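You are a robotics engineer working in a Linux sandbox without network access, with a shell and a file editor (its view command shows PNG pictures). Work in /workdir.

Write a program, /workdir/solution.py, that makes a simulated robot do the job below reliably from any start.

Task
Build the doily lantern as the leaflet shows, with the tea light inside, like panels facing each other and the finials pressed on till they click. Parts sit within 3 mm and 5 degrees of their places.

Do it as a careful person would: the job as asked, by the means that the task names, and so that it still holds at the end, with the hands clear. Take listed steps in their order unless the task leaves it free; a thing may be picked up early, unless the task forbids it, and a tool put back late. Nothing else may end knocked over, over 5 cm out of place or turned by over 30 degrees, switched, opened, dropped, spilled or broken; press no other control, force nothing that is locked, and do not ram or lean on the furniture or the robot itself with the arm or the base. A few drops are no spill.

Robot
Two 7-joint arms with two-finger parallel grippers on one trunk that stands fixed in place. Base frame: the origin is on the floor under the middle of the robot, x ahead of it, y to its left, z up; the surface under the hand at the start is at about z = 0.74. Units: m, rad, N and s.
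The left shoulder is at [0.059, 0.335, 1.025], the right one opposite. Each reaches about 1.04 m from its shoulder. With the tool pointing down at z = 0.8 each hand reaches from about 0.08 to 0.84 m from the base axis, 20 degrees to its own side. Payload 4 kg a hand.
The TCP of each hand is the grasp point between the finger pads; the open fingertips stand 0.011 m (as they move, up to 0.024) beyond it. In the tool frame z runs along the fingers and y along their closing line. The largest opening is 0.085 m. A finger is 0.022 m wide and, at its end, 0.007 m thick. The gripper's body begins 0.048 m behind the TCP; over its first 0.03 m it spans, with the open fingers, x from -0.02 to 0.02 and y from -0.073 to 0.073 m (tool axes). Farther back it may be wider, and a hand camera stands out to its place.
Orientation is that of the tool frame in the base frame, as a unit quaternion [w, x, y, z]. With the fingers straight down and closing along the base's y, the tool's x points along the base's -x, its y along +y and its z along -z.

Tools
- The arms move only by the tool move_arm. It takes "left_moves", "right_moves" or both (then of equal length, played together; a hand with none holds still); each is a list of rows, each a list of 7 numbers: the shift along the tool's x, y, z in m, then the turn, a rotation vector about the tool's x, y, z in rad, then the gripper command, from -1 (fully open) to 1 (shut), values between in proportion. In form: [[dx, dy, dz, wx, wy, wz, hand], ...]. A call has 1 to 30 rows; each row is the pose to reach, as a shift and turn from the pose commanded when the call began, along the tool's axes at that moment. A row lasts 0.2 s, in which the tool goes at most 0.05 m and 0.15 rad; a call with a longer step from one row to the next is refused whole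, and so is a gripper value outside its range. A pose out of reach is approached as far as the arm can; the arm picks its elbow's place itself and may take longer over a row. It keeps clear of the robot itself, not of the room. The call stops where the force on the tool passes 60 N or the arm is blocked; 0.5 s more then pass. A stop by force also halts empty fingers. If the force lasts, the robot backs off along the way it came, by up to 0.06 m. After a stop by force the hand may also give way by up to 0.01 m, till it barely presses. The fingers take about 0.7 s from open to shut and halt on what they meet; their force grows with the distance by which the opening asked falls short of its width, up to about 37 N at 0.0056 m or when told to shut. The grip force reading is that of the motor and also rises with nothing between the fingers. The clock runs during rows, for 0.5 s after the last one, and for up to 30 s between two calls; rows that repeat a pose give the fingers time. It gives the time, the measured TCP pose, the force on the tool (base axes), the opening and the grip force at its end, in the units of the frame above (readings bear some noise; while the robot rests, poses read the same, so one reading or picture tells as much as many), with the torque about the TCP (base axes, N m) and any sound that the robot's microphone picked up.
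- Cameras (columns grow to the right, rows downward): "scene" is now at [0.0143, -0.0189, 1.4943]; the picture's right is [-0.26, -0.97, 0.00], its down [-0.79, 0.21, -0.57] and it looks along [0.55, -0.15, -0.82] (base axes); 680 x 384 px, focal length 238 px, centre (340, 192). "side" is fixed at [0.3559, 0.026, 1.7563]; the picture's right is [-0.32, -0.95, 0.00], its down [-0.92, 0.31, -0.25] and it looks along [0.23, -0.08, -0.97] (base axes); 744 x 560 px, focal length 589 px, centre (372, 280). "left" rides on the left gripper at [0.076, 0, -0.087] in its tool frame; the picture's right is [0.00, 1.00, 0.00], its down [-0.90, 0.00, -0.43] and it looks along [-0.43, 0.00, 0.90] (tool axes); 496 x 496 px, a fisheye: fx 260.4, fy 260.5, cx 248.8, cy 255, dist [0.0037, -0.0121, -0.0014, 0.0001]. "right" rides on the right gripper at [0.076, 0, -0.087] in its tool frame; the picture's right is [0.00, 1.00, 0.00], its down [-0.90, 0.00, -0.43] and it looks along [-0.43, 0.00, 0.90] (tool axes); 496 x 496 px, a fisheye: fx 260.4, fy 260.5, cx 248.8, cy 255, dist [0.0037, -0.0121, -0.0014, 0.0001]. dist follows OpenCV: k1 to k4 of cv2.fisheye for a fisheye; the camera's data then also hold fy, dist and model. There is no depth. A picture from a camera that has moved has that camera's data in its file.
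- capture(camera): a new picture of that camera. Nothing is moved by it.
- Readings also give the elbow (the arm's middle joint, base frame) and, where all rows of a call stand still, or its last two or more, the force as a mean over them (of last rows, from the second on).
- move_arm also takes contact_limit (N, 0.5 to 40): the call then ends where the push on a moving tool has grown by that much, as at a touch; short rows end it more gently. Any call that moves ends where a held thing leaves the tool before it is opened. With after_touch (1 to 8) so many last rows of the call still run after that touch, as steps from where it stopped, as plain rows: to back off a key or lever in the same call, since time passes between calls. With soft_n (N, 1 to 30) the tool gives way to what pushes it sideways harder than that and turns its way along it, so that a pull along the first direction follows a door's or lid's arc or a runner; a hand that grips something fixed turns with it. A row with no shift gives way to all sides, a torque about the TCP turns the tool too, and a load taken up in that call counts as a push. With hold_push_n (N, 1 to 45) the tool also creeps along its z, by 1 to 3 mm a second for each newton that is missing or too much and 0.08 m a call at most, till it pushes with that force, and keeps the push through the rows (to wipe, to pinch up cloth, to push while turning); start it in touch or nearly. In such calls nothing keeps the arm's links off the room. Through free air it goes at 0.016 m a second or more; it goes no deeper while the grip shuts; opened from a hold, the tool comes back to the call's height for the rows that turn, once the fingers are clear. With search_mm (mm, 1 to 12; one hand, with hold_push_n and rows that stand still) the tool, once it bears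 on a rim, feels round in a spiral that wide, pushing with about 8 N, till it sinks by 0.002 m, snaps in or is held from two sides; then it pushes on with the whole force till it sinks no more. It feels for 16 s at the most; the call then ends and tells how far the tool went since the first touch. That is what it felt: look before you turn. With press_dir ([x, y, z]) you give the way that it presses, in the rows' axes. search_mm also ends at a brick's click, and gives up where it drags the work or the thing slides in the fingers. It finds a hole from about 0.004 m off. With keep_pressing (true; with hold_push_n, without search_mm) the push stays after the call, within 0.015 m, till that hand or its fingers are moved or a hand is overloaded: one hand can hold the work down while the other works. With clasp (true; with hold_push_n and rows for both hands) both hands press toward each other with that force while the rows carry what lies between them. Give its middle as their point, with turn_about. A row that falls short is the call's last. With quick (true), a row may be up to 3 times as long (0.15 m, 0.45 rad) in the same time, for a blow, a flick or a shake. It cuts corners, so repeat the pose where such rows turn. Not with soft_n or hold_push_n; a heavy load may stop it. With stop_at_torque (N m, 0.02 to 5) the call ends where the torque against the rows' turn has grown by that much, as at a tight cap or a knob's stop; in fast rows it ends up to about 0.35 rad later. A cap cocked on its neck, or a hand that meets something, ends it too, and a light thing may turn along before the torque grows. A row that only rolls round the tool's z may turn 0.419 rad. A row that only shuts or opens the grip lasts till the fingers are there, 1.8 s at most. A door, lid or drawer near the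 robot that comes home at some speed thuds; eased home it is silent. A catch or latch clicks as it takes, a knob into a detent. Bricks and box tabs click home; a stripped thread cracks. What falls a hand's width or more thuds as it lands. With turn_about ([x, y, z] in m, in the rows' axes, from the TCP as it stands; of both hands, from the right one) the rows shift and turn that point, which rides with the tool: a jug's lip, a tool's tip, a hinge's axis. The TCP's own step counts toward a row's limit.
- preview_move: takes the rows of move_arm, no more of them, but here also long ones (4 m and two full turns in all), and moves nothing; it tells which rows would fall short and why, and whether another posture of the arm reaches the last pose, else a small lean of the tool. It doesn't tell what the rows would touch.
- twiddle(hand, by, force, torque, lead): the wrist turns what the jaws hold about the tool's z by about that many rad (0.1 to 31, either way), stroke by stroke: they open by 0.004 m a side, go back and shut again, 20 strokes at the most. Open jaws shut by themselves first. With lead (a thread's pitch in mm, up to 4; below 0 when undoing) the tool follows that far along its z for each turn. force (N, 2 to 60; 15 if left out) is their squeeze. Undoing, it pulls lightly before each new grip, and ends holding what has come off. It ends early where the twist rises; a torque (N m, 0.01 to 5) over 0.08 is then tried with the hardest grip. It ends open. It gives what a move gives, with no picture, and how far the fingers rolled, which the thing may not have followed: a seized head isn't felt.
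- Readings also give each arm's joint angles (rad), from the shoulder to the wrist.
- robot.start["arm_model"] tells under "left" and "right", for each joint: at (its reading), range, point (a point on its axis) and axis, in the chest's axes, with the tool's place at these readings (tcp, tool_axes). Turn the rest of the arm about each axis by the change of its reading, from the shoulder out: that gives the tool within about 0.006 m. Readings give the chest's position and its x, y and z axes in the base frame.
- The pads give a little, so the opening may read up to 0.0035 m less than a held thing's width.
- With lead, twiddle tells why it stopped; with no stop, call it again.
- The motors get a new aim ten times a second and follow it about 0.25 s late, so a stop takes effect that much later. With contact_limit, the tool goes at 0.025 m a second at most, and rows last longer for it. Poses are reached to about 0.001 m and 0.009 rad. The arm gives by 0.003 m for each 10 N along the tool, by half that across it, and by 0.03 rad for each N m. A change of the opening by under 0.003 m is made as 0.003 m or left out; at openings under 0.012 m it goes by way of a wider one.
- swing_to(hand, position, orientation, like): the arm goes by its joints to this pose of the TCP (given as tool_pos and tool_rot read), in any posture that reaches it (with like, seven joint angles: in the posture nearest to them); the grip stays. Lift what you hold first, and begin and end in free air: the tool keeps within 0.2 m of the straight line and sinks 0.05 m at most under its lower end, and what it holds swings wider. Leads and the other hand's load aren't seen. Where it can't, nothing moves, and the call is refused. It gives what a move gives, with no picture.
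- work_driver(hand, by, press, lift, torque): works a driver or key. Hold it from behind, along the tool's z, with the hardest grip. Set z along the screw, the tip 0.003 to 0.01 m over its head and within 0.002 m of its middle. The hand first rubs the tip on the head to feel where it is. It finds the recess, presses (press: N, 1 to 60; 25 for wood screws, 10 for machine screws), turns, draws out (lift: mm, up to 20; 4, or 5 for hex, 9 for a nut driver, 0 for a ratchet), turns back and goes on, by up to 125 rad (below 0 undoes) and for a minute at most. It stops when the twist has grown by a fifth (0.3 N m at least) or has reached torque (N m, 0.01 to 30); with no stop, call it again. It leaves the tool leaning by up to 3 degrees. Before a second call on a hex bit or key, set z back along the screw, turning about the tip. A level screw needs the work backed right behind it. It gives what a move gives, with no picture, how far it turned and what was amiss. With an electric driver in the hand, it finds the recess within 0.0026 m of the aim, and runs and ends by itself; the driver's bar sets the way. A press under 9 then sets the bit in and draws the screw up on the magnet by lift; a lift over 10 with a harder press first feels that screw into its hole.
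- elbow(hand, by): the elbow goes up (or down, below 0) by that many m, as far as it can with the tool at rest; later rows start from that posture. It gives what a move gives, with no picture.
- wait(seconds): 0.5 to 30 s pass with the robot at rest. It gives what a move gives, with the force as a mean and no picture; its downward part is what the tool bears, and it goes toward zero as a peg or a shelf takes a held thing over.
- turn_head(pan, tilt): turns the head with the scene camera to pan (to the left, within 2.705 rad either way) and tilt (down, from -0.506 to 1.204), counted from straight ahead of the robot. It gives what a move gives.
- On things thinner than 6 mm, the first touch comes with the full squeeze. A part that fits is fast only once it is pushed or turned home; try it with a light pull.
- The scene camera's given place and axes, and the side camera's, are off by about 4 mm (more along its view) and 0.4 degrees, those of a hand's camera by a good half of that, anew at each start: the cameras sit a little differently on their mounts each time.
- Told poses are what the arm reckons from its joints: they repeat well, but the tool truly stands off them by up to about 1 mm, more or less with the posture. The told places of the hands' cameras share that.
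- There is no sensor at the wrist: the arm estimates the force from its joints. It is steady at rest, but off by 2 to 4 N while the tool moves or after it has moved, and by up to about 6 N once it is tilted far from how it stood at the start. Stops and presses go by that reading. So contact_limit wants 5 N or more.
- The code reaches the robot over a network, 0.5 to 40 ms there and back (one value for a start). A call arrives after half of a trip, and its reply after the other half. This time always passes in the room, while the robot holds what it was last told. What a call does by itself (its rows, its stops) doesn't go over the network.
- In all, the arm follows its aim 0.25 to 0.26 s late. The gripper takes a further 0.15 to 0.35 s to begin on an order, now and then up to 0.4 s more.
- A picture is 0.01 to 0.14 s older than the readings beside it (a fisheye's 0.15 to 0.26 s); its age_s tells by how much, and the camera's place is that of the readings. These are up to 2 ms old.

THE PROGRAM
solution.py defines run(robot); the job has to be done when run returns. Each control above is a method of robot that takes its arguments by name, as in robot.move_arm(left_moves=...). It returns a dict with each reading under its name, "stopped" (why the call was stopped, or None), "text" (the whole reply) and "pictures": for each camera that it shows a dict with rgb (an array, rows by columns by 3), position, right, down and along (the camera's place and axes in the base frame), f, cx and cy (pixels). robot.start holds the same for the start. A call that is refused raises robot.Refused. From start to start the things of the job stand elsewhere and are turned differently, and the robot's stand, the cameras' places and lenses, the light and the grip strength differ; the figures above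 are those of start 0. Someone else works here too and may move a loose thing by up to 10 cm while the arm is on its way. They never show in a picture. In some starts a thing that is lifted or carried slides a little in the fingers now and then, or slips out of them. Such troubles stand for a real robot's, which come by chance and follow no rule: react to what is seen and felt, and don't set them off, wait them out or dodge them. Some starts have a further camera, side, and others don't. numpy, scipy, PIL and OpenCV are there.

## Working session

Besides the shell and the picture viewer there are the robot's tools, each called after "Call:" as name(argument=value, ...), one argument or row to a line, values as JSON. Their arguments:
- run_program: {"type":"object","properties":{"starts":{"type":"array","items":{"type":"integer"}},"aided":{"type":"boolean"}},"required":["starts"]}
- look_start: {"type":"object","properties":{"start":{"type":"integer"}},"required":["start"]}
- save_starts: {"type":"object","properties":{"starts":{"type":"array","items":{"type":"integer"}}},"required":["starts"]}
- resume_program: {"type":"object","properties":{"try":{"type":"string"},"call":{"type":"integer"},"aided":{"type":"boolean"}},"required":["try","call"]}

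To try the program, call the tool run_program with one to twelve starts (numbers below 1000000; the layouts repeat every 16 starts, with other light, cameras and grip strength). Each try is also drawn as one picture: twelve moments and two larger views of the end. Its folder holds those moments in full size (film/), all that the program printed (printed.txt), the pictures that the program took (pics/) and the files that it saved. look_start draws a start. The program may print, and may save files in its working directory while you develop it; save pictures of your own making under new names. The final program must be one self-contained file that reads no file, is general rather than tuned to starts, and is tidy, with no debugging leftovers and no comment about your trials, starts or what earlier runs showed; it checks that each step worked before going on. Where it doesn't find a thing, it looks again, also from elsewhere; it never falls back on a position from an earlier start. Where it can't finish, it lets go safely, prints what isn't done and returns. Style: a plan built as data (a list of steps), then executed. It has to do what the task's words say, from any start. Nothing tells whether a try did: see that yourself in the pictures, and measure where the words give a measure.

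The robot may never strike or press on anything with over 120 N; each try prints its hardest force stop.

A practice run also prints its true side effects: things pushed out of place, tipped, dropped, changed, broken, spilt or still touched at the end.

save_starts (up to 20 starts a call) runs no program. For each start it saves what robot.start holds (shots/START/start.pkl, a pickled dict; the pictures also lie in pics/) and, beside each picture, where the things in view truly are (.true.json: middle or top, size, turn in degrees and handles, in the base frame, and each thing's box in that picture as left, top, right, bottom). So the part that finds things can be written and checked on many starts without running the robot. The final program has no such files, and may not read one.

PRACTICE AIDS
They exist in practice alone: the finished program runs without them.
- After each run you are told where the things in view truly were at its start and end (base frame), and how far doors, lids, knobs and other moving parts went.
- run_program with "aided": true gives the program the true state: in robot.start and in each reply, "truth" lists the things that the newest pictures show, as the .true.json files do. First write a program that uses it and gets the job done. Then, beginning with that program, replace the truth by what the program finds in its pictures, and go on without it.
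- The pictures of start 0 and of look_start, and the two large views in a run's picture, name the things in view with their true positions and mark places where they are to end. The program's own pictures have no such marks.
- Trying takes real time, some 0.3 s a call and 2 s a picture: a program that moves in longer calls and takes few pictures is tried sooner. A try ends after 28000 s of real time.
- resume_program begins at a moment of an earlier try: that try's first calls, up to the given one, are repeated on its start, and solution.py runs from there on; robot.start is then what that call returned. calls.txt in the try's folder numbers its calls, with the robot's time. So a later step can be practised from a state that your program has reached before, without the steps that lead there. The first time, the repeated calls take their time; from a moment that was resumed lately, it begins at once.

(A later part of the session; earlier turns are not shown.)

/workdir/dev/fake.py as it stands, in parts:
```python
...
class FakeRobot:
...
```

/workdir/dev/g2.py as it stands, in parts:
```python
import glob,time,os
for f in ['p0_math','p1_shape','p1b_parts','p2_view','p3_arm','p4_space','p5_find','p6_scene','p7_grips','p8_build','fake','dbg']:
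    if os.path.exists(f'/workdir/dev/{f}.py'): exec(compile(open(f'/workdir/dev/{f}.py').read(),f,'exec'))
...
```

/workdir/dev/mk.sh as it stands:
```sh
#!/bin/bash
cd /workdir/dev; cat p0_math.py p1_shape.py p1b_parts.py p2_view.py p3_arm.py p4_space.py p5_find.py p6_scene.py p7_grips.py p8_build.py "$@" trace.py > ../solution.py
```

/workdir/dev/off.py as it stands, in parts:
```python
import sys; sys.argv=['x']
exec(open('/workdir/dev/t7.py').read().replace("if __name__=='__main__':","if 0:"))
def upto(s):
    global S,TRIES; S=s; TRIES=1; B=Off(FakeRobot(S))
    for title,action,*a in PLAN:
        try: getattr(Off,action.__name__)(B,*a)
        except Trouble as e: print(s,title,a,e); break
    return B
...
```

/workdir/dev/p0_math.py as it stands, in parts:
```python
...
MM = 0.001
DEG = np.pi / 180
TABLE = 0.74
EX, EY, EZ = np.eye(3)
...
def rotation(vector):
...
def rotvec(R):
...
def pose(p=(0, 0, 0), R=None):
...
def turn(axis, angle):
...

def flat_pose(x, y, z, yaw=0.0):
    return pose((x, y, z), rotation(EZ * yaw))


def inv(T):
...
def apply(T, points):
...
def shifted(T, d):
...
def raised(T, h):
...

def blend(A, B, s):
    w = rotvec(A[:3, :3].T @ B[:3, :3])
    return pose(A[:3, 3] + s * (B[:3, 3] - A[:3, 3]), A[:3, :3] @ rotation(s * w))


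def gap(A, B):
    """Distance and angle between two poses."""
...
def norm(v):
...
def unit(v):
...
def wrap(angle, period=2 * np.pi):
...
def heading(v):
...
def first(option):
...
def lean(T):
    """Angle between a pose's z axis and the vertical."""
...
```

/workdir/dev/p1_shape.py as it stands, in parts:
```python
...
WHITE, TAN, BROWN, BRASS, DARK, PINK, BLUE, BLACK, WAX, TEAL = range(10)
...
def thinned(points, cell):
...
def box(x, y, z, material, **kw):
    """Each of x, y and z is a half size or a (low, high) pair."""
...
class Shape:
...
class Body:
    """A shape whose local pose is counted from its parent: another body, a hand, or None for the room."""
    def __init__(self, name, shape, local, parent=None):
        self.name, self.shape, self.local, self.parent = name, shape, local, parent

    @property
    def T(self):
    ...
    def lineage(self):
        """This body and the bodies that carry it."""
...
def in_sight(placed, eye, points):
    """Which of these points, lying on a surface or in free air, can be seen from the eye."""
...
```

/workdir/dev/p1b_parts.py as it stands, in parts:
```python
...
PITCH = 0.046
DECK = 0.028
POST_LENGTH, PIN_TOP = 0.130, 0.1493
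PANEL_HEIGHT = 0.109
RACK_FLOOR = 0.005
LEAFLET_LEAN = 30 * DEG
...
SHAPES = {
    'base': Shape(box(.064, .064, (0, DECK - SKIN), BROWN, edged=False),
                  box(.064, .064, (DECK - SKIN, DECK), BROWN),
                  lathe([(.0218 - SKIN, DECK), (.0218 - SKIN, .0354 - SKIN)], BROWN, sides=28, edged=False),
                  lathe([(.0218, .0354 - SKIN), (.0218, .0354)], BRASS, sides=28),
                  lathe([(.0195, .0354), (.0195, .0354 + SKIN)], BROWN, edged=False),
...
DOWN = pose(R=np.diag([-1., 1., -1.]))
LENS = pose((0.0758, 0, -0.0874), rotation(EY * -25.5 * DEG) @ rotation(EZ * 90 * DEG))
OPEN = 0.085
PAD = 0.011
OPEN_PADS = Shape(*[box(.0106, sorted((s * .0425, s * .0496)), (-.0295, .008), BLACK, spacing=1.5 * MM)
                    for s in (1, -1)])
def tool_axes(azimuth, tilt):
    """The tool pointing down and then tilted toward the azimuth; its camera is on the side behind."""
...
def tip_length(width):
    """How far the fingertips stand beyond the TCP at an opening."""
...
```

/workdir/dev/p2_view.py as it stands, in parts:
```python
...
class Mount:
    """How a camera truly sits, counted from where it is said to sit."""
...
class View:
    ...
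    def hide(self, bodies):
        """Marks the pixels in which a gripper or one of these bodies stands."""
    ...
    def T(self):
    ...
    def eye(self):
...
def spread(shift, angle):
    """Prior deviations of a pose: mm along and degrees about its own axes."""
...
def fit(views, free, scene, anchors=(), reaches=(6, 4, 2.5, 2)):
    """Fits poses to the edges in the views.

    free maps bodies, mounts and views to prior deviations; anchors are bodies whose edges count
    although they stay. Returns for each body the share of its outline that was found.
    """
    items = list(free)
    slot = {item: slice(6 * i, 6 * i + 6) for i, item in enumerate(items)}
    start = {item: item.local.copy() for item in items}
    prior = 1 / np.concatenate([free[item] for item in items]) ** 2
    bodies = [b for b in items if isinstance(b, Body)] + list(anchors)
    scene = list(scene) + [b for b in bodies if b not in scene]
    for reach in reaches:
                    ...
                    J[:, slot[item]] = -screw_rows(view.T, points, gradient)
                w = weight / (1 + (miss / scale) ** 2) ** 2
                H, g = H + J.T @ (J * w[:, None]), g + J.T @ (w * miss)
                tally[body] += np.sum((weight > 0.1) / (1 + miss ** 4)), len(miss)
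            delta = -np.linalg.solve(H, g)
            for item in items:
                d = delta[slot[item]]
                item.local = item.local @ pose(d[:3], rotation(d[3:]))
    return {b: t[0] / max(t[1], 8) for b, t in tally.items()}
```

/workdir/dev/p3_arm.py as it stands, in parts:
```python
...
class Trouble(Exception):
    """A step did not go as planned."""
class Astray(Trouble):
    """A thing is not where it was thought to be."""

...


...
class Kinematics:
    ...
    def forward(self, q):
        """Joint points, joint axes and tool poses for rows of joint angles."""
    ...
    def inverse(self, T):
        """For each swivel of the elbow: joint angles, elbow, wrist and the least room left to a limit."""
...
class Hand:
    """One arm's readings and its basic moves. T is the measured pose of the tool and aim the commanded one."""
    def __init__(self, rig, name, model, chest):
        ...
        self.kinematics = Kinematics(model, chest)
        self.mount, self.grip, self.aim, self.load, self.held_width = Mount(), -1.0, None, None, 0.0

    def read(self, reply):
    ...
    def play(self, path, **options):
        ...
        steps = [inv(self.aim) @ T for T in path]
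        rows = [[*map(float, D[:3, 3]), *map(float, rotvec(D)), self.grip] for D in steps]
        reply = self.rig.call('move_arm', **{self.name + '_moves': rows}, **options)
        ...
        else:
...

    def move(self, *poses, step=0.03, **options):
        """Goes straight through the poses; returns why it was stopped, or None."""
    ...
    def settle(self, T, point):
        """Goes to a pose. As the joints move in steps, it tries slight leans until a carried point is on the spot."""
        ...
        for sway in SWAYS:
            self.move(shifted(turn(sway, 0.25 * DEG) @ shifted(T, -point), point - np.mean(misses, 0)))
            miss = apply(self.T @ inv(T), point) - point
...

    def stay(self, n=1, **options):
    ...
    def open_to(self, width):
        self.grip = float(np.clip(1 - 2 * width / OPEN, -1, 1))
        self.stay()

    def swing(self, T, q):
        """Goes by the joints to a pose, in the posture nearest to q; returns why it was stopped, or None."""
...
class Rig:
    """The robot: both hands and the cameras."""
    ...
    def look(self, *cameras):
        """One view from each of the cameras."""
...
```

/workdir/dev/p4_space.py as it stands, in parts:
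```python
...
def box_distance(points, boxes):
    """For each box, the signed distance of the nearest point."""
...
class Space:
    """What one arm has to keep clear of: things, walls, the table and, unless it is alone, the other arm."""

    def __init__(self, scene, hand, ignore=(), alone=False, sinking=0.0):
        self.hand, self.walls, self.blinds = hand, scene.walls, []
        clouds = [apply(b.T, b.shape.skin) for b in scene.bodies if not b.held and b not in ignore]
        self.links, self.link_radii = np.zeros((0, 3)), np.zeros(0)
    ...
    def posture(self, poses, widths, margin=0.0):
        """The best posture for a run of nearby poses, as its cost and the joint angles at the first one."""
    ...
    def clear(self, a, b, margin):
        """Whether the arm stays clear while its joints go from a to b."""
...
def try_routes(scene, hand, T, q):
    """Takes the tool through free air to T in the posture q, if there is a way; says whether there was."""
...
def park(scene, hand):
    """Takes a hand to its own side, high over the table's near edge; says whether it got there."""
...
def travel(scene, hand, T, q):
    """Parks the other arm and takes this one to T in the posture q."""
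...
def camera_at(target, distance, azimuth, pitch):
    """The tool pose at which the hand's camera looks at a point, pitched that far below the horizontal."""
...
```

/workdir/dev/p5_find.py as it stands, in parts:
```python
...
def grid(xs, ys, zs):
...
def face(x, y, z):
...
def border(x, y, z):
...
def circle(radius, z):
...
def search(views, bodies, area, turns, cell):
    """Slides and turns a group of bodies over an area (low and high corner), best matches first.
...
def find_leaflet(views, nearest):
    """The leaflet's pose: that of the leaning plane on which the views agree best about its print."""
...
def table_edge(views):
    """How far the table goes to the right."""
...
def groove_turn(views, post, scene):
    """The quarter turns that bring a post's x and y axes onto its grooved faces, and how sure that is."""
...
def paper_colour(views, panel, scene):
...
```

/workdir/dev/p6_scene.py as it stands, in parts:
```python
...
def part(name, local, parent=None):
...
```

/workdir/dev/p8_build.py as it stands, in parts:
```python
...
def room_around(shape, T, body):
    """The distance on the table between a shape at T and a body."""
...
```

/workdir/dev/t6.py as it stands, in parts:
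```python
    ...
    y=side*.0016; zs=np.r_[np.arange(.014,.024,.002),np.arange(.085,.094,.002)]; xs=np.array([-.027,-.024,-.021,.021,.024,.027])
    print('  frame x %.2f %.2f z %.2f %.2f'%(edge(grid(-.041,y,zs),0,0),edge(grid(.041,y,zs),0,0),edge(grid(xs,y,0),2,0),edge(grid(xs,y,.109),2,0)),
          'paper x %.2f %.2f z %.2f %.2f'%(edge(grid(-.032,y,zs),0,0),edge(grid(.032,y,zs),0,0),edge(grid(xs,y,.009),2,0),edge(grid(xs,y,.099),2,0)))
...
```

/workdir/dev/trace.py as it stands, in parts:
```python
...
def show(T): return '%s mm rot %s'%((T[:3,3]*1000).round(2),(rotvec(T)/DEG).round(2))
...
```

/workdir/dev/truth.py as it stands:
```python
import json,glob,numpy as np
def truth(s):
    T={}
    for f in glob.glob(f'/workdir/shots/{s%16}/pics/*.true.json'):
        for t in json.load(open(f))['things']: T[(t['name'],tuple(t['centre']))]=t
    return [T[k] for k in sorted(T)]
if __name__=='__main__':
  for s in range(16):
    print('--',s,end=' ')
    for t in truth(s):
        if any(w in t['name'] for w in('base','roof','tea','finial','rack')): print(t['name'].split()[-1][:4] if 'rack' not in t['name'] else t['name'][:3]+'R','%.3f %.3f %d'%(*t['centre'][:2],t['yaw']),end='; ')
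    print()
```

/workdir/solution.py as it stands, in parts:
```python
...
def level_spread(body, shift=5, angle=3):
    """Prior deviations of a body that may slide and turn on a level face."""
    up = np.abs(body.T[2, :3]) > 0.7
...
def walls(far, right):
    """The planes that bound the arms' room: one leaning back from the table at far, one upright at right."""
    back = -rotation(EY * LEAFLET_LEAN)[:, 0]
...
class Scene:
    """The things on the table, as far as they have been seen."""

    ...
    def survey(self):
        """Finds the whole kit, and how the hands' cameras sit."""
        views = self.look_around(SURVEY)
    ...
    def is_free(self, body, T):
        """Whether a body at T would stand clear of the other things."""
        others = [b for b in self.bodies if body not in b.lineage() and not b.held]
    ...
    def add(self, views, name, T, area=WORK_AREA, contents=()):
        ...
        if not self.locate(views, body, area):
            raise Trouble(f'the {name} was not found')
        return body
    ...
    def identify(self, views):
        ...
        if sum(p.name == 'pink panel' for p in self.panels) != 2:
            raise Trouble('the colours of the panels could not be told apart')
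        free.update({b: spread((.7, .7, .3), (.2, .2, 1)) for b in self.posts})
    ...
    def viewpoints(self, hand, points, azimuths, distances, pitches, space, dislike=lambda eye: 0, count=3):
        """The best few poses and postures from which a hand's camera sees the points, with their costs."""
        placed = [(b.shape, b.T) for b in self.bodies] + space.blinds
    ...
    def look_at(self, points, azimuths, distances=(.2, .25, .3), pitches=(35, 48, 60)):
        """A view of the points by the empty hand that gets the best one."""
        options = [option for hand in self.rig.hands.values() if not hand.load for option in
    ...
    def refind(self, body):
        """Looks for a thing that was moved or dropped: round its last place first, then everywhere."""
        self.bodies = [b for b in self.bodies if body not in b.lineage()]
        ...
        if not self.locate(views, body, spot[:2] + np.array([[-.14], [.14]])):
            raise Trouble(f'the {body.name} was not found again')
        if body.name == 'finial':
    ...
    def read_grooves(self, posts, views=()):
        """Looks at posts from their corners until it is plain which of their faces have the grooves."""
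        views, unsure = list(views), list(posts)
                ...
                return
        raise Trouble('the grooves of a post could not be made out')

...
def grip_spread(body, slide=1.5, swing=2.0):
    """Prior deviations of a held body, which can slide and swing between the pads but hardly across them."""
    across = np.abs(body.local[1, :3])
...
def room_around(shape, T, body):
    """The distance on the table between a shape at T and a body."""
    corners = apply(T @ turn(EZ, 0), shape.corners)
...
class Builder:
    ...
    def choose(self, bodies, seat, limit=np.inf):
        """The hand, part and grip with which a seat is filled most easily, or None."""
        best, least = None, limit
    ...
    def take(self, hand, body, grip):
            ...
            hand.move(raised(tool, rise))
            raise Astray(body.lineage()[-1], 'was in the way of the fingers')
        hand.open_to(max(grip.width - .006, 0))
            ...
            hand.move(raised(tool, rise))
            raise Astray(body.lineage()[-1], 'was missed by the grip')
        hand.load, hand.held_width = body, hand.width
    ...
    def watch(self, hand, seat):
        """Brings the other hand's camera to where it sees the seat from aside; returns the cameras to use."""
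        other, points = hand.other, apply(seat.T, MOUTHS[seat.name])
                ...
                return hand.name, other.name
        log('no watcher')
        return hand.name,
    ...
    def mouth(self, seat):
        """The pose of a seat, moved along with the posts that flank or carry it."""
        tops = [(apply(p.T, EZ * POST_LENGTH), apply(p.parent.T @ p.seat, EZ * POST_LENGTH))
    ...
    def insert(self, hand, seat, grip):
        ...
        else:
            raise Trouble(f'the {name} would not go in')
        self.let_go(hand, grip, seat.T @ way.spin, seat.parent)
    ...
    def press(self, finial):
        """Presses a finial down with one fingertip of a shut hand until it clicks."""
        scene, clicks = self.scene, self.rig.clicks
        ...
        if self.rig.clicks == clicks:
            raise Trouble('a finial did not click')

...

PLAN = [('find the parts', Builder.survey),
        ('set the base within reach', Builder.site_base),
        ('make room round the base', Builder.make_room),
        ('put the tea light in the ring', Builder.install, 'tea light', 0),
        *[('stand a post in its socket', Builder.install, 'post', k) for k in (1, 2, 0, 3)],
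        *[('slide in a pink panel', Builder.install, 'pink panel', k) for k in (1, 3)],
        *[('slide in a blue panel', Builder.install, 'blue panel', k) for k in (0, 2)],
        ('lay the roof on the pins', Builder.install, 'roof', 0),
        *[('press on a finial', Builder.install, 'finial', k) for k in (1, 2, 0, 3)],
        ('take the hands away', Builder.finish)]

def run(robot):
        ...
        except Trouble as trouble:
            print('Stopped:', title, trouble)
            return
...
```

View /workdir/start0/pics/000_side.png

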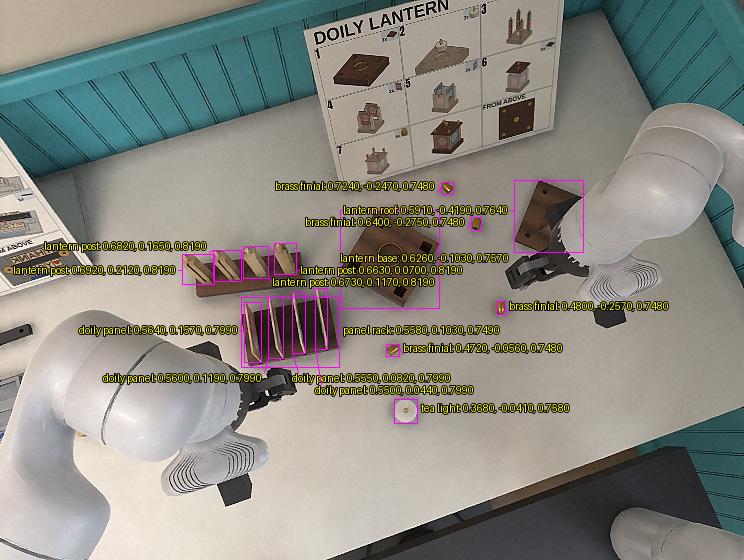

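```bash
cd /workdir/dev; mkdir -p bak; cp p*.py bak/; cat > p7_grips.py <<'EOF'
# ---------------------------------------------------------------- grips and the choice among them

class Grip:
    """Where the tool stands on a part: its fingertips reach depth past the origin of a frame on the part."""

    def __init__(self, frame, depth, width, opening, cost=0.0):
        self.width, self.opening, self.widths, self.cost = width, opening, (width, opening), cost
        self.local = frame @ pose(EZ * (depth - tip_length(width)))


def on_axis(height, azimuth, tilt):
    return pose(EZ * height) @ tool_axes(azimuth * DEG, tilt * DEG)


def end_grip(tilt, lowest, width, opening, cost=0.0):
    """A grip from above whose lowest pad corner is at a given height of the part."""
    return Grip(on_axis(lowest + PAD * abs(np.sin(tilt * DEG)), 0, tilt), 0, width, opening, cost + (tilt / 20) ** 2)


def side_grip(azimuth, tilt, radius, lowest, width, opening, cost=0.0):
    """A slanting grip that can also take the part off the table as it lies."""
    s, c = abs(np.sin(tilt * DEG)), np.cos(tilt * DEG)
    depth = (radius - 1.2 * MM - PAD * abs(c)) / s
    return Grip(on_axis(lowest + depth * c + PAD * s, azimuth, tilt), depth, width, opening, cost)


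PANEL_GRIPS = [Grip(on_axis(PANEL_HEIGHT, 0, tilt), .022, .003, .018, ((tilt - 5) / 25) ** 2)
               for tilt in (-30, -15, 0, 10, 20, 30)]
GRIPS = {
    'base': [end_grip(tilt, DECK + .001, .0436, .062) for tilt in (-24, -16, -8, 0, 8, 16, 24)],
    'tea light': [end_grip(tilt, .0085, .038, .056) for tilt in (-32, -24, -16, -8, 0, 8, 16, 24, 32)],
    'post': [Grip(on_axis(.1235, azimuth, tilt), depth, .018, .034, cost + ((tilt - 15) / 40) ** 2)
             for azimuth in (0, 90, 180, 270) for tilt in (-52, -40, -25, -10, 5, 18, 30, 40, 52)
             for depth, cost in ((.022, 0), (.008, .6))],
    'pink panel': PANEL_GRIPS,
    'blue panel': PANEL_GRIPS,
    'roof': [end_grip(tilt, .029, .022, .040) for tilt in (-36, -24, -12, 0, 12, 24, 36)],
    'finial': [side_grip(0, sign * tilt, .0079, lowest, .0158, .032, cost) for sign in (1, -1) for tilt, lowest, cost in
               ((80, -.002, 0), (70, -.002, 0), (58, -.004, .2), (45, -.005, .4), (32, -.004, .2))],
}
SHIFTING_GRIPS = {
    'finial': [side_grip(0, sign * tilt, .0079, -.003, .0158, .032, abs(tilt - 90) / 100)
               for sign in (1, -1) for tilt in (90, 102, 115, 130, 145)]
    + [Grip(pose(EZ * .011) @ turn(EX, a * DEG) @ DOWN @ pose(EX * x), .004, .022, .038, .8)
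       for a in (90, -90) for x in (-.005, .005)],
}
SPINS = {'base': 24, 'tea light': 24, 'post': 1, 'pink panel': 2, 'blue panel': 2, 'roof': 24, 'finial': 24}
SYMMETRY = {**SPINS, 'base': 4, 'roof': 4}
RISE = {'base': .03, 'tea light': .045, 'post': .04, 'pink panel': .04, 'blue panel': .04, 'roof': .035,
        'finial': .035}


def spins(count):
    return [turn(EZ, 2 * np.pi * k / count) for k in range(count)]


class Reach:
    """A way for a hand to be at a part: the tool's pose, the part's turn about its axis, and the posture above."""

    def __init__(self, cost=np.inf, T=None, spin=None, q=None):
        self.cost, self.T, self.spin, self.q = cost, T, spin, q


def reach(space, T, hold, widths, turns, rise):
    """The best way to have a part at T, turned in one of the ways given, with the tool at hold on it."""
    best = Reach()
    for spin in turns:
        tool = T @ spin @ hold
        if tool[2, 2] < 0.1 and abs(tool[2, 1]) < 0.15:
            cost, q = space.posture([raised(tool, rise), tool], widths)
            if cost < best.cost:
                best = Reach(cost, tool, spin, q)
    return best
EOF
cat > /tmp/a.py <<'EOF'
exec(open('/workdir/dev/g2.py').read())
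for s in range(16):
    L,w=pickle.load(open(f'/workdir/shots/scene{s}.pkl','rb'))
    B=[part(n,T) for n,T,p in L if p is None]
    o=[]
    for b in B:
        if 'rack' in b.name or b.name=='leaflet': o.append('%s %.3f %.3f %d'%(b.name[:4],*b.T[:2,3],heading(b.T[:,0])/DEG))
    loose=[b for b in B if b.name!='leaflet']
    g=sorted((room_around(a.shape,a.T,b),a.name[:4],b.name[:4]) for a in loose for b in loose if a is not b and a.shape.radius>=b.shape.radius)
    print(s,*o,'wall %.2f'%w[1,3],['%.0f %s-%s'%(x*1000,a,b) for x,a,b in g[:3]])
EOF
python /tmp/a.py
```

```text
0 post 0.677 0.142 168 pane 0.558 0.104 172 leaf 0.775 -0.235 0 wall 0.68 ['35 post-pane', '52 base-pane', '65 fini-fini']
1 post 0.734 0.187 160 pane 0.533 0.124 172 leaf 0.813 -0.225 0 wall 0.68 ['19 base-fini', '38 roof-fini', '41 base-fini']
2 post 0.750 0.198 -13 pane 0.587 0.192 -172 leaf 0.828 -0.185 0 wall 0.63 ['24 post-roof', '31 fini-fini', '31 fini-fini']
3 post 0.727 0.184 -146 pane 0.507 0.147 167 leaf 0.831 -0.235 0 wall 0.68 ['30 base-fini', '35 roof-base', '41 base-fini']
4 post 0.699 0.201 3 pane 0.487 0.184 -173 leaf 0.780 -0.185 0 wall 0.63 ['29 fini-fini', '29 fini-fini', '41 base-fini']
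5 post 0.695 0.225 29 pane 0.494 0.274 18 leaf 0.755 -0.125 0 wall 0.58 ['31 roof-fini', '56 base-pane', '59 fini-fini']
6 post 0.727 0.095 153 pane 0.572 0.058 176 leaf 0.774 -0.285 0 wall 0.73 ['37 fini-fini', '41 fini-fini', '45 base-fini']
7 post 0.665 0.238 166 pane 0.507 0.228 17 leaf 0.756 -0.225 0 wall 0.58 ['26 post-base', '34 base-fini', '46 post-pane']
8 post 0.755 0.134 -163 pane 0.579 0.194 11 leaf 0.779 -0.185 0 wall 0.63 ['27 base-fini', '37 fini-fini', '40 fini-fini']
9 post 0.747 0.151 146 pane 0.586 0.048 163 leaf 0.830 -0.230 0 wall 0.68 ['22 fini-fini', '24 fini-fini', '27 post-pane']
10 post 0.735 0.189 -176 pane 0.548 0.147 -159 leaf 0.874 -0.200 0 wall 0.68 ['30 roof-tea ', '41 fini-fini', '41 tea -fini']
11 post 0.703 0.164 160 pane 0.561 0.169 165 leaf 0.830 -0.235 0 wall 0.68 ['33 fini-fini', '33 fini-fini', '54 fini-fini']
12 post 0.709 0.159 161 pane 0.539 0.160 31 leaf 0.805 -0.175 0 wall 0.68 ['42 fini-fini', '43 fini-fini', '46 post-pane']
13 post 0.765 0.137 27 pane 0.499 0.189 36 leaf 0.798 -0.190 0 wall 0.63 ['29 tea -fini', '35 fini-fini', '35 fini-fini']
14 post 0.711 0.088 -160 pane 0.545 0.060 16 leaf 0.809 -0.290 0 wall 0.78 ['25 base-fini', '31 roof-fini', '40 post-tea ']
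15 post 0.780 0.199 -148 pane 0.549 0.273 32 leaf 0.806 -0.150 0 wall 0.58 ['38 base-fini', '58 base-fini', '72 roof-fini']
```

```bash
cd /workdir/dev; python - <<'EOF'
import re
def sub(f,a,b,n=1):
    s=open(f).read(); assert a in s,(f,a); open(f,'w').write(s.replace(a,b,n))
# p0
sub('p0_math.py','''def blend(A, B, s):''','''def about(point, R):
    """The motion that turns things round a point."""
    return pose(point, R) @ pose(-point)


def levelled(T):
    return flat_pose(*T[:3, 3], heading(T[:, 0]))


def blend(A, B, s):''')
# p2: fit returns tallies
sub('p2_view.py','''    although they stay. Returns for each body the share of its outline that was found.''','''    although they stay. Returns for each body how many samples of its outline were found and expected.''')
sub('p2_view.py','''    return {b: t[0] / max(t[1], 8) for b, t in tally.items()}
''','''    return tally


def share(tally, *bodies):
    """The share of the bodies' outlines that a fit has found."""
    found, expected = np.sum([tally[b] for b in bodies], 0)
    return found / max(expected, 8)
''')
# p3
sub('p3_arm.py','''self.move(shifted(turn(sway, 0.25 * DEG) @ shifted(T, -point), point - np.mean(misses, 0)))''','''self.move(shifted(about(point, turn(sway, 0.25 * DEG)) @ T, -np.mean(misses, 0)))''')
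sub('p3_arm.py','''        self.mount, self.grip, self.aim, self.load, self.held_width = Mount(), -1.0, None, None, 0.0''','''        self.mount, self.command, self.aim = Mount(), -1.0, None
        self.load, self.grip, self.held_width = None, None, 0.0''')
sub('p3_arm.py','rotvec(D)), self.grip]','rotvec(D)), self.command]')
sub('p3_arm.py','self.grip = float(np.clip','self.command = float(np.clip')
sub('p3_arm.py','''    def swing(self, T, q):''','''    def rise(self, height):
        """Goes straight up by as much of the height as the arm can."""
        for h in np.linspace(height, 0, 4, endpoint=False):
            if self.kinematics.inverse(raised(self.aim, h))[3].max() > 0:
                return self.move(raised(self.aim, h), step=.01, contact_limit=10)

    def swing(self, T, q):''')
sub('p7_grips.py','''    return Grip(on_axis(lowest + PAD * abs(np.sin(tilt * DEG)), 0, tilt), 0, width, opening, cost + (tilt / 20) ** 2)''','''    aside = .006 * np.clip(tilt / 24, -1, 1)
    frame = on_axis(lowest + (PAD - abs(aside)) * abs(np.sin(tilt * DEG)), 0, tilt) @ pose(-EX * aside)
    return Grip(frame, 0, width, opening, cost + (tilt / 20) ** 2)''')
EOF
cat > p6_scene.py <<'EOF'
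# ---------------------------------------------------------------- what is on the table

SURVEY = [('left', (.44, .04, 1.12), 50, 52), ('left', (.44, .04, 1.12), 0, 52), ('left', (.58, .16, 1.13), -110, 60),
          ('left', (.44, .34, 1.12), -30, 50), ('right', (.56, -.16, 1.12), -70, 58),
          ('right', (.57, -.30, 1.12), -15, 60), ('right', (.43, -.38, 1.11), 25, 54),
          ('right', (.54, -.12, 1.12), 90, 52)]
SECOND_SURVEY = [('left', (.36, .20, 1.10), 10, 45), ('left', (.52, -.05, 1.10), -40, 58),
                 ('left', (.62, .30, 1.10), -70, 50), ('right', (.36, -.15, 1.10), -25, 45),
                 ('right', (.62, -.36, 1.10), 40, 60), ('right', (.62, -.10, 1.10), 60, 56)]
WORK_AREA = np.array([(.28, -.66), (.90, .42)])
ON_TABLE = spread((5, 5, .2), (.05, .05, 3))
LYING = turn(EY, np.pi / 2)
LEAST_SCORE = {'post rack': .5, 'panel rack': .25, 'base': .45, 'roof': .62, 'finial': .62, 'tea light': .7}
LEAST_SHARE = 0.55
RESTS = {'finial': [raised(LYING, .0079), np.eye(4)], 'post': [raised(LYING, .009), np.eye(4)],
         'pink panel': [raised(turn(EX, np.pi / 2), .0016)], 'blue panel': [raised(turn(EX, np.pi / 2), .0016)]}


def part(name, local, parent=None):
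    return Body(name, SHAPES[name], local, parent)


def level_spread(body, shift=5, angle=3):
    """Prior deviations of a body that may slide and turn on a level face."""
    up = np.abs(body.T[2, :3]) > 0.7
    return spread(np.where(up, .25, shift), np.where(up, angle, .1))


def walls(far, right):
    """The planes that bound the arms' room: one leaning back from the table at far, one upright at right."""
    back = -rotation(EY * LEAFLET_LEAN)[:, 0]
    return np.array([[*back, -back @ (far, 0, TABLE)], [0, 1, 0, -right]])


def lid(area, height):
    """An obstacle that keeps the arms above an area in which things may stand anywhere."""
    shape = Shape(box(area[:, 0], area[:, 1], (height - MM, height), WHITE, edged=False))
    shape.skin = thinned(shape.skin, .02)
    return Body('lid', shape, np.eye(4))


class Scene:
    """The things on the table, as far as they have been seen."""

    def __init__(self, rig):
        self.rig, self.walls, self.bodies = rig, walls(.74, -.58), []
        self.lids = [lid(np.array([(.33, -.55), (.90, .50)]), .93)]

    def named(self, *names):
        return [b for b in self.bodies if b.name in names]

    def riders(self, body):
        return [b for b in self.bodies if body in b.lineage()[1:]]

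    def look_from(self, hand, T):
        q = Space(self, hand, alone=True).posture([T], [hand.width])[1]
        if q is None or hand.load:
            return []
        travel(self, hand, T, q)
        return self.rig.look(hand.name)

    def look_around(self, places):
        views = []
        for name, lens, azimuth, pitch in places:
            hand = self.rig.hands[name]
            views += self.look_from(hand, camera_at(np.array(lens), 0, azimuth * DEG, pitch * DEG))
        return views

    def survey(self):
        """Finds the whole kit, and how the hands' cameras sit."""
        views = self.look_around(SURVEY)
        try:
            self.identify(views)
        except Trouble:
            self.bodies = []
            self.identify(views + self.look_around(SECOND_SURVEY))
        self.lids = []
        self.read_grooves(self.named('post'), views)

    def is_free(self, body, T):
        """Whether a body at T would stand clear of the other things."""
        others = [b for b in self.bodies if body not in b.lineage() and not b.held]
        points = np.vstack([apply(b.T, np.vstack([b.shape.skin, b.shape.middle])) for b in others] + [np.zeros((0, 3))])
        behind = [apply(inv(b.T), T[:3, 3]) for b in self.named('leaflet')]
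        return (box_distance(apply(inv(T), points), body.shape.boxes).min() > -3 * MM
                and not any(x > 0 and abs(y) < .25 for x, y, _ in behind))

    def matches(self, views, body, area):
        """The scores and poses at which a body, with what it carries, could be in an area; the best first."""
        group, small, start = [body] + self.riders(body), body.shape.radius < 0.04, body.T
        period = {'base': 90, 'roof': 90, 'tea light': 1}.get(body.name, 180) if len(group) == 1 else 360
        turns = np.arange(0, period, 30 if small else 6) * DEG
        for score, motion in itertools.islice(search(views, group, area, turns, .003 if small else .005), 12):
            if self.is_free(body, motion @ start):
                body.put(motion @ start)
                near = body.middle[:2] + np.array([[-.012], [.012]])
                for _, nudge in itertools.islice(search(views, group, near, np.arange(-6, 7, 2) * DEG, .002), 1):
                    yield score, nudge @ motion @ start

    def add(self, views, name, T, area=WORK_AREA, contents=()):
        body = part(name, raised(T, TABLE))
        self.bodies = self.bodies + [body] + [part(n, local, body) for n, local in contents]
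        score, T = next(self.matches(views, body, area), (0, None))
        if score < LEAST_SCORE[name]:
            raise Trouble(f'the {name} was not found')
        body.put(T)
        return body

    def calibrate(self, views, free, anchors=(), reaches=(6, 4, 2.5)):
        hands = self.rig.hands.values()
        pads = [Body('pads', OPEN_PADS, np.eye(4), hand) for hand in hands]
        cameras = {**{h.mount: spread(2.5, .35) for h in hands}, **{v: spread(.3, .04) for v in views}}
        return fit(views, {**free, **cameras}, self.bodies, pads + list(anchors), reaches)

    def identify(self, views):
        self.bodies, upright = [], np.eye(4)
        for view in views:
            view.hide([])
        self.base, roof = self.add(views, 'base', upright), self.add(views, 'roof', upright)
        self.calibrate(views, {b: ON_TABLE for b in self.bodies})
        post_rack = self.add(views, 'post rack', upright,
                             contents=[('post', pose((0, .048 * k, RACK_FLOOR))) for k in np.arange(4) - 1.5])
        panel_rack = self.add(views, 'panel rack', upright,
                              contents=[('pink panel', pose((0, .038 * k, RACK_FLOOR))) for k in np.arange(4) - 1.5])
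        posts, panels = self.riders(post_rack), self.riders(panel_rack)
        free = {b: ON_TABLE for b in self.bodies if b.parent is None}
        self.calibrate(views, free, posts)
        for panel in panels:
            panel.name = paper_colour(views, panel, self.bodies)
            panel.shape = SHAPES[panel.name]
            self.find_lean(views, panel)
        if len(self.named('pink panel')) != 2:
            raise Trouble('the colours of the panels could not be told apart')
        free.update({b: spread((.7, .7, .3), (.2, .2, 1)) for b in posts})
        free.update({b: spread((1, 1, .3), (1, .2, 1)) for b in panels})
        self.calibrate(views, free, reaches=(2.5, 2))
        farthest = {b: apply(b.T, b.shape.corners)[:, 0].max() for b in self.bodies}
        leaflet = part('leaflet', find_leaflet(views, max(.68, farthest[roof] - .03)))
        self.bodies.append(leaflet)
        self.walls = walls(max(leaflet.T[0, 3], *farthest.values()) + .04, table_edge(views))
        area = np.array([WORK_AREA[0], (WORK_AREA[1, 0], max(post_rack.T[1, 3], panel_rack.T[1, 3]) + .06)])
        finials = [self.add(views, 'finial', RESTS['finial'][0], area) for _ in range(4)]
        tea = self.add(views, 'tea light', upright, area)
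        for finial in finials:
            self.orient(views, finial)
        fit(views, {tea: ON_TABLE}, self.bodies, reaches=(3, 2))

    def best_fit(self, views, body, poses, deviations, reaches=(5, 3, 2)):
        """Fits a body from each of these poses and keeps the best; returns the share of its outline found."""
        results, riders = [], self.riders(body)
        for T in poses:
            body.put(T, body.parent)
            results.append((share(fit(views, {body: deviations}, self.bodies, riders, reaches), body, *riders),
                            body.local))
        found, body.local = max(results, key=first)
        return found

    def find_lean(self, views, panel):
        """Finds to which side a panel leans in its slot."""
        return self.best_fit(views, panel, [levelled(panel.T) @ turn(EX, a * DEG) for a in (-3.5, 0, 3.5)],
                             spread((1, .7, .3), (1, .2, 1)), (4, 2.5, 2))

    def orient(self, views, body, count=6):
        """Finds which way round a lying body points."""
        poses = [about(body.middle, spin) @ body.T for spin in spins(count)]
        return self.best_fit(views, body, poses, level_spread(body, 3, 25), (3, 2, 1.5))

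    def viewpoints(self, hand, points, azimuths, distances, pitches, space, dislike=lambda eye: 0, count=3):
        """The best few poses and postures from which a hand's camera sees the points, with their costs."""
        placed = [(b.shape, b.T) for b in self.bodies] + space.blinds
        target, options, best = points.mean(0) + EZ * 0.02, [], []
        for azimuth, distance, pitch in itertools.product(azimuths, distances, pitches):
            T = camera_at(target, distance, azimuth, pitch * DEG)
            options.append((4 * distance + dislike((T @ LENS)[:3, 3]), T))
        for cost, T in sorted(options, key=first):
            limit = best[-1][0] if len(best) == count else np.inf
            if cost < limit:
                effort, q = space.posture([T], [OPEN], margin=0.025)
                if cost + effort < limit:
                    cost += effort + 3 * (1 - in_sight(placed, (T @ LENS)[:3, 3], points).mean())
                    best = sorted(best + [(cost, hand, T, q)], key=first)[:count]
        return best

    def look_at(self, points, azimuths, distances=(.2, .25, .3), pitches=(35, 48, 60)):
        """A view of the points by the empty hand that gets the best one."""
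        options = [option for hand in self.rig.hands.values() if not hand.load for option in
                   self.viewpoints(hand, points, azimuths, distances, pitches, Space(self, hand, alone=True), count=1)]
        if not options:
            return []
        _, hand, T, q = min(options, key=first)
        hand.open_to(OPEN)
        travel(self, hand, T, q)
        return self.rig.look(hand.name)

    def confirm(self, views, body):
        """Measures a body and its carrier anew; they have to be about where they were."""
        carrier, before = body.lineage()[-1], body.T
        free = {body: level_spread(body, 1, 1), **{v: spread(.5, .05) for v in views}}
        free[carrier] = level_spread(carrier, 2.5, 10 if body.name == 'finial' else 1.5)
        others = [b for b in self.riders(carrier) if b is not body]
        tally = fit(views, free, self.bodies, others)
        found = share(tally, body)
        if body.name == 'finial':
            found = self.orient(views, body, 2)
        elif body is not carrier and body.name != 'post':
            found = self.find_lean(views, body)
        log('confirm', body.name, '%.2f %.2f' % (found, share(tally, carrier, *others)), show(inv(before) @ body.T))
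        if body is not carrier and share(tally, carrier, body, *others) < LEAST_SHARE:
            raise Astray(carrier, 'is not where it was')
        if found < LEAST_SHARE:
            raise Astray(body, 'is not where it was')

    def stayed(self, views, rack, slot, height):
        """Whether a rack still stands on the table after a part was drawn that high out of one of its slots."""
        start, inward = rack.T, unit((rack.T[:3, 3] - slot) * (1, 1, 0))
        edge = start[:3, 3] + inward * np.abs(rack.shape.corners[:, 1]).max()
        tipped = [about(edge, rotation(np.cross(EZ, inward) * h / norm(edge - slot))) @ start
                  for h in (height / 2, height)]
        hanging = self.best_fit(views, rack, tipped + [raised(start, height)], spread(2, (2, 1, 1)))
        risen = apply(rack.T @ inv(start), slot)[2] - slot[2]
        standing = self.best_fit(views, rack, [start], spread((2, 2, .2), (.1, .1, 1)))
        log('  rack standing %.2f hanging %.2f risen %.1f' % (standing, hanging, risen * 1000), show(inv(start) @ rack.T))
        if risen > .006 and hanging > standing + .1:
            rack.put(start)
            return False
        return True

    def refind(self, body):
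        """Looks for a thing that was moved or dropped: round its last place first, then everywhere."""
        group, spot = [body] + self.riders(body), body.middle * (1, 1, 0) + EZ * TABLE
        near = spot[:2] + np.array([[-.15], [.15]])
        height = max(apply(b.T, b.shape.corners)[:, 2].max() for b in group)
        self.lids, views = [lid(near, min(height, TABLE + .19))], []
        for azimuth in (0, 110, -110):
            views += self.look_at(spot + circle(.07, .01), (azimuth + np.arange(-40, 41, 20)) * DEG, (.3, .36), (60, 75))
        if not self.locate(views, body, near) and not self.locate(views + self.look_around(SURVEY), body, WORK_AREA):
            raise Trouble(f'the {body.name} was not found again')
        self.lids = []
        if body.name == 'post' and body.parent is None:
            self.read_grooves([body], views)

    def locate(self, views, body, area):
        """Tries a body at the seats it was last at or bound for, and in each way that it can rest on the table."""
        riders, start, parent, results = self.riders(body), body.local, body.parent, []
        for view in views:
            view.hide([b for b in self.bodies if body not in b.lineage()])
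        for seat in body.seats:
            body.put(seat.T, seat.parent)
            found = (self.find_lean(views, body) if 'panel' in body.name and 'rack' in seat.parent.name
                     else self.best_fit(views, body, [seat.T], spread(1, 1)))
            results.append((found + .1, body.local, body.parent))
        for rest in RESTS.get(body.name, [np.eye(4)]):
            body.put(raised(rest, TABLE))
            for score, T in list(itertools.islice(self.matches(views, body, area), 3)):
                body.put(T)
                found = (self.orient(views, body, 6 if body.name == 'finial' else 2) if lean(rest) > 1
                         else self.best_fit(views, body, [T], level_spread(body)))
                log('  match %.2f %.2f' % (score, found), show(body.T))
                results.append((found - .3 * (1 - score), body.local, None))
        found, body.local, body.parent = max(results + [(.45, start, parent)], key=first)
        log('refound', body.name, show(body.T), '%.2f' % found)
        return found > .45

    def read_grooves(self, posts, views=()):
        """Looks at posts from their corners until it is plain which of their faces have the grooves."""
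        views, unsure = list(views), list(posts)
        for side in (45, -45, 25, -25, 70, -70):
            facing = wrap(heading(unsure[0].T[:, 1]), np.pi / 2)
            points = np.array([apply(p.T, (0, 0, PIN_TOP)) for p in unsure]) - EZ * 0.002
            fresh = self.look_at(points - EZ * 0.04, facing + (side + np.array([-10, 0, 10])) * DEG,
                                 pitches=(25, 35, 45))
            if fresh:
                fit(views + fresh, {**{p: level_spread(p, .7, 1) for p in posts}, fresh[0]: spread(1.5, .2)},
                    self.bodies, reaches=(4, 2.5, 2))
            views += fresh
            for post in list(unsure):
                quarters, certainty = groove_turn(views, post, self.bodies)
                log('groove', quarters, round(certainty, 2))
                if certainty > 0.6:
                    post.local = post.local @ turn(EZ, quarters * np.pi / 2)
                    unsure.remove(post)
            if not unsure:
                return
        raise Trouble('the grooves of a post could not be made out')


EOF
cat > p8_build.py <<'EOF'


# ---------------------------------------------------------------- taking parts and putting them in

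class Seat(Body):
    """A place for a part, which waits at the height hover above it and slides in from the height entry."""

    def __init__(self, name, local, parent=None, entry=0.0, hover=.035):
        super().__init__(name, SHAPES[name], local, parent)
        self.entry, self.hover = entry, hover


PANEL_SEAT = (pose((0, -PITCH, DECK)), .110, .15)
SEATS = {'tea light': (pose((0, 0, DECK)), .0074, .04), 'post': (pose((-PITCH, -PITCH, .008)), .020, .045),
         'pink panel': PANEL_SEAT, 'blue panel': PANEL_SEAT, 'roof': (pose((0, 0, .138)), .0193, .045),
         'finial': (pose((-PITCH, -PITCH, .145)), .0123, .035)}
PANEL_MOUTH = grid((-.039, .039), 0, (.003, .015))
MOUTHS = {'tea light': circle(.023, .001), 'post': border(.011, .011, .002), 'roof': border(.05, .05, .011),
          'pink panel': PANEL_MOUTH, 'blue panel': PANEL_MOUTH, 'finial': grid(0, 0, (-.002, .002, .006, .024))}
PECKS = [np.zeros(2)] * 2 + [np.array([np.cos(2.4 * k), np.sin(2.4 * k)]) * 0.4 * MM * np.sqrt(k) for k in range(1, 23)]


def grip_spread(body, slide=1.5, swing=2.0):
    """Prior deviations of a held body, which can slide and swing between the pads but hardly across them."""
    across = np.abs(body.local[1, :3])
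    return spread(.4 + slide * np.sqrt(np.maximum(1 - across ** 2, 0)), .6 + swing * across)


class Handler:
    """Takes parts and puts them into seats or on the table."""

    def __init__(self, scene):
        self.scene, self.rig, self.hands = scene, scene.rig, list(scene.rig.hands.values())

    def way_to_take(self, hand, body, grip, space=None):
        space = space or Space(self.scene, hand, [body], alone=True)
        return reach(space, body.T, grip.local, grip.widths, spins(SPINS[body.name]), RISE[body.name])

    def way_to_put(self, hand, seat, grip, hold, space=None):
        space = space or Space(self.scene, hand, alone=True)
        return reach(space, seat.T, hold, grip.widths, spins(SYMMETRY[seat.name]), seat.hover)

    def choose(self, bodies, seat, grips):
        """The hand, part and grip with which a seat is filled most easily, or None."""
        best, least = None, np.inf
        for hand in self.hands:
            spaces = {b: Space(self.scene, hand, [b], alone=True) for b in bodies}
            for grip in sorted(grips, key=lambda g: g.cost):
                if grip.cost < least:
                    way, body = min(((self.way_to_take(hand, b, grip, spaces[b]), b) for b in bodies),
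                                    key=lambda option: option[0].cost)
                    cost = way.cost + grip.cost
                    if cost < least:
                        cost += self.way_to_put(hand, seat, grip, way.spin @ grip.local, spaces[body]).cost
                    if cost < least:
                        best, least = (hand, body, grip), cost
        log('choose', seat.name, best and (best[0].name, grips.index(best[2])), round(least, 2))
        return best

    def take(self, hand, body, grip):
        scene, rise = self.scene, RISE[body.name]
        way = self.way_to_take(hand, body, grip)
        hand.open_to(grip.opening)
        travel(scene, hand, raised(way.T, rise), way.q)
        scene.confirm(self.rig.look(hand.name), body)
        tool, rack = body.T @ way.spin @ grip.local, body.parent
        if gap(tool, way.T)[1] > 12 * DEG:
            raise Trouble(f'the {body.name} lies another way round')
        hand.move(raised(tool, rise - .005))
        if hand.move(tool, step=.005, contact_limit=8) and hand.T[2, 3] > tool[2, 3] + .002:
            hand.move(raised(tool, rise))
            raise Astray(body.lineage()[-1], 'was in the way of the fingers')
        hand.open_to(max(grip.width - .006, 0))
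        hand.stay(2)
        if not max(grip.width - .0035, .0012) < hand.width < grip.width + .0015:
            hand.open_to(grip.opening)
            hand.move(raised(tool, rise))
            raise Astray(body.lineage()[-1], 'was missed by the grip')
        body.seats = [Seat(body.name, levelled(body.local), rack, rack.shape.corners[:, 2].max() - RACK_FLOOR, rise)
                      if rack else Seat(body.name, body.T)]
        hand.load, hand.grip, hand.held_width = body, grip, hand.width
        body.parent, body.local = hand, inv(way.spin @ grip.local)
        if rack:
            self.draw_out(hand, body.seats[0])
        else:
            hand.move(raised(tool, .02), step=.005)
        hand.move(raised(hand.aim, rise - .02), step=.015)

    def draw_out(self, hand, slot):
        """Lifts the load out of its slot, leaning it a little inward so that it cannot wedge and take the rack along."""
        body, rack, pivot = hand.load, slot.parent, apply(slot.T, EZ * slot.entry / 2)
        inward = unit((rack.T[:3, 3] - pivot) * (1, 1, 0))
        for angle in (1.2, -.5, 2.5):
            axis = (hand.aim @ body.local)[:3, 2]
            start = about(pivot, rotation(np.cross(axis, EZ + inward * angle * DEG))) @ hand.aim
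            hand.move(start, raised(start, .02), step=.003)
            if self.scene.stayed(self.rig.look(hand.name), rack, pivot, .02):
                return
            hand.move(start, step=.002, contact_limit=8)
        self.let_go(hand, slot.T, rack)
        raise Astray(rack, f'came along with a {body.name}')

    def let_go(self, hand, T, parent=None):
        body, hand.load = hand.load, None
        hand.open_to(hand.grip.opening)
        body.put(T, parent)
        hand.rise(RISE[body.name])

    def put(self, hand, seat):
        """Carries the load to a seat and leaves it there."""
        body = hand.load
        way = self.way_to_put(hand, seat, hand.grip, inv(body.local))
        if way.q is None:
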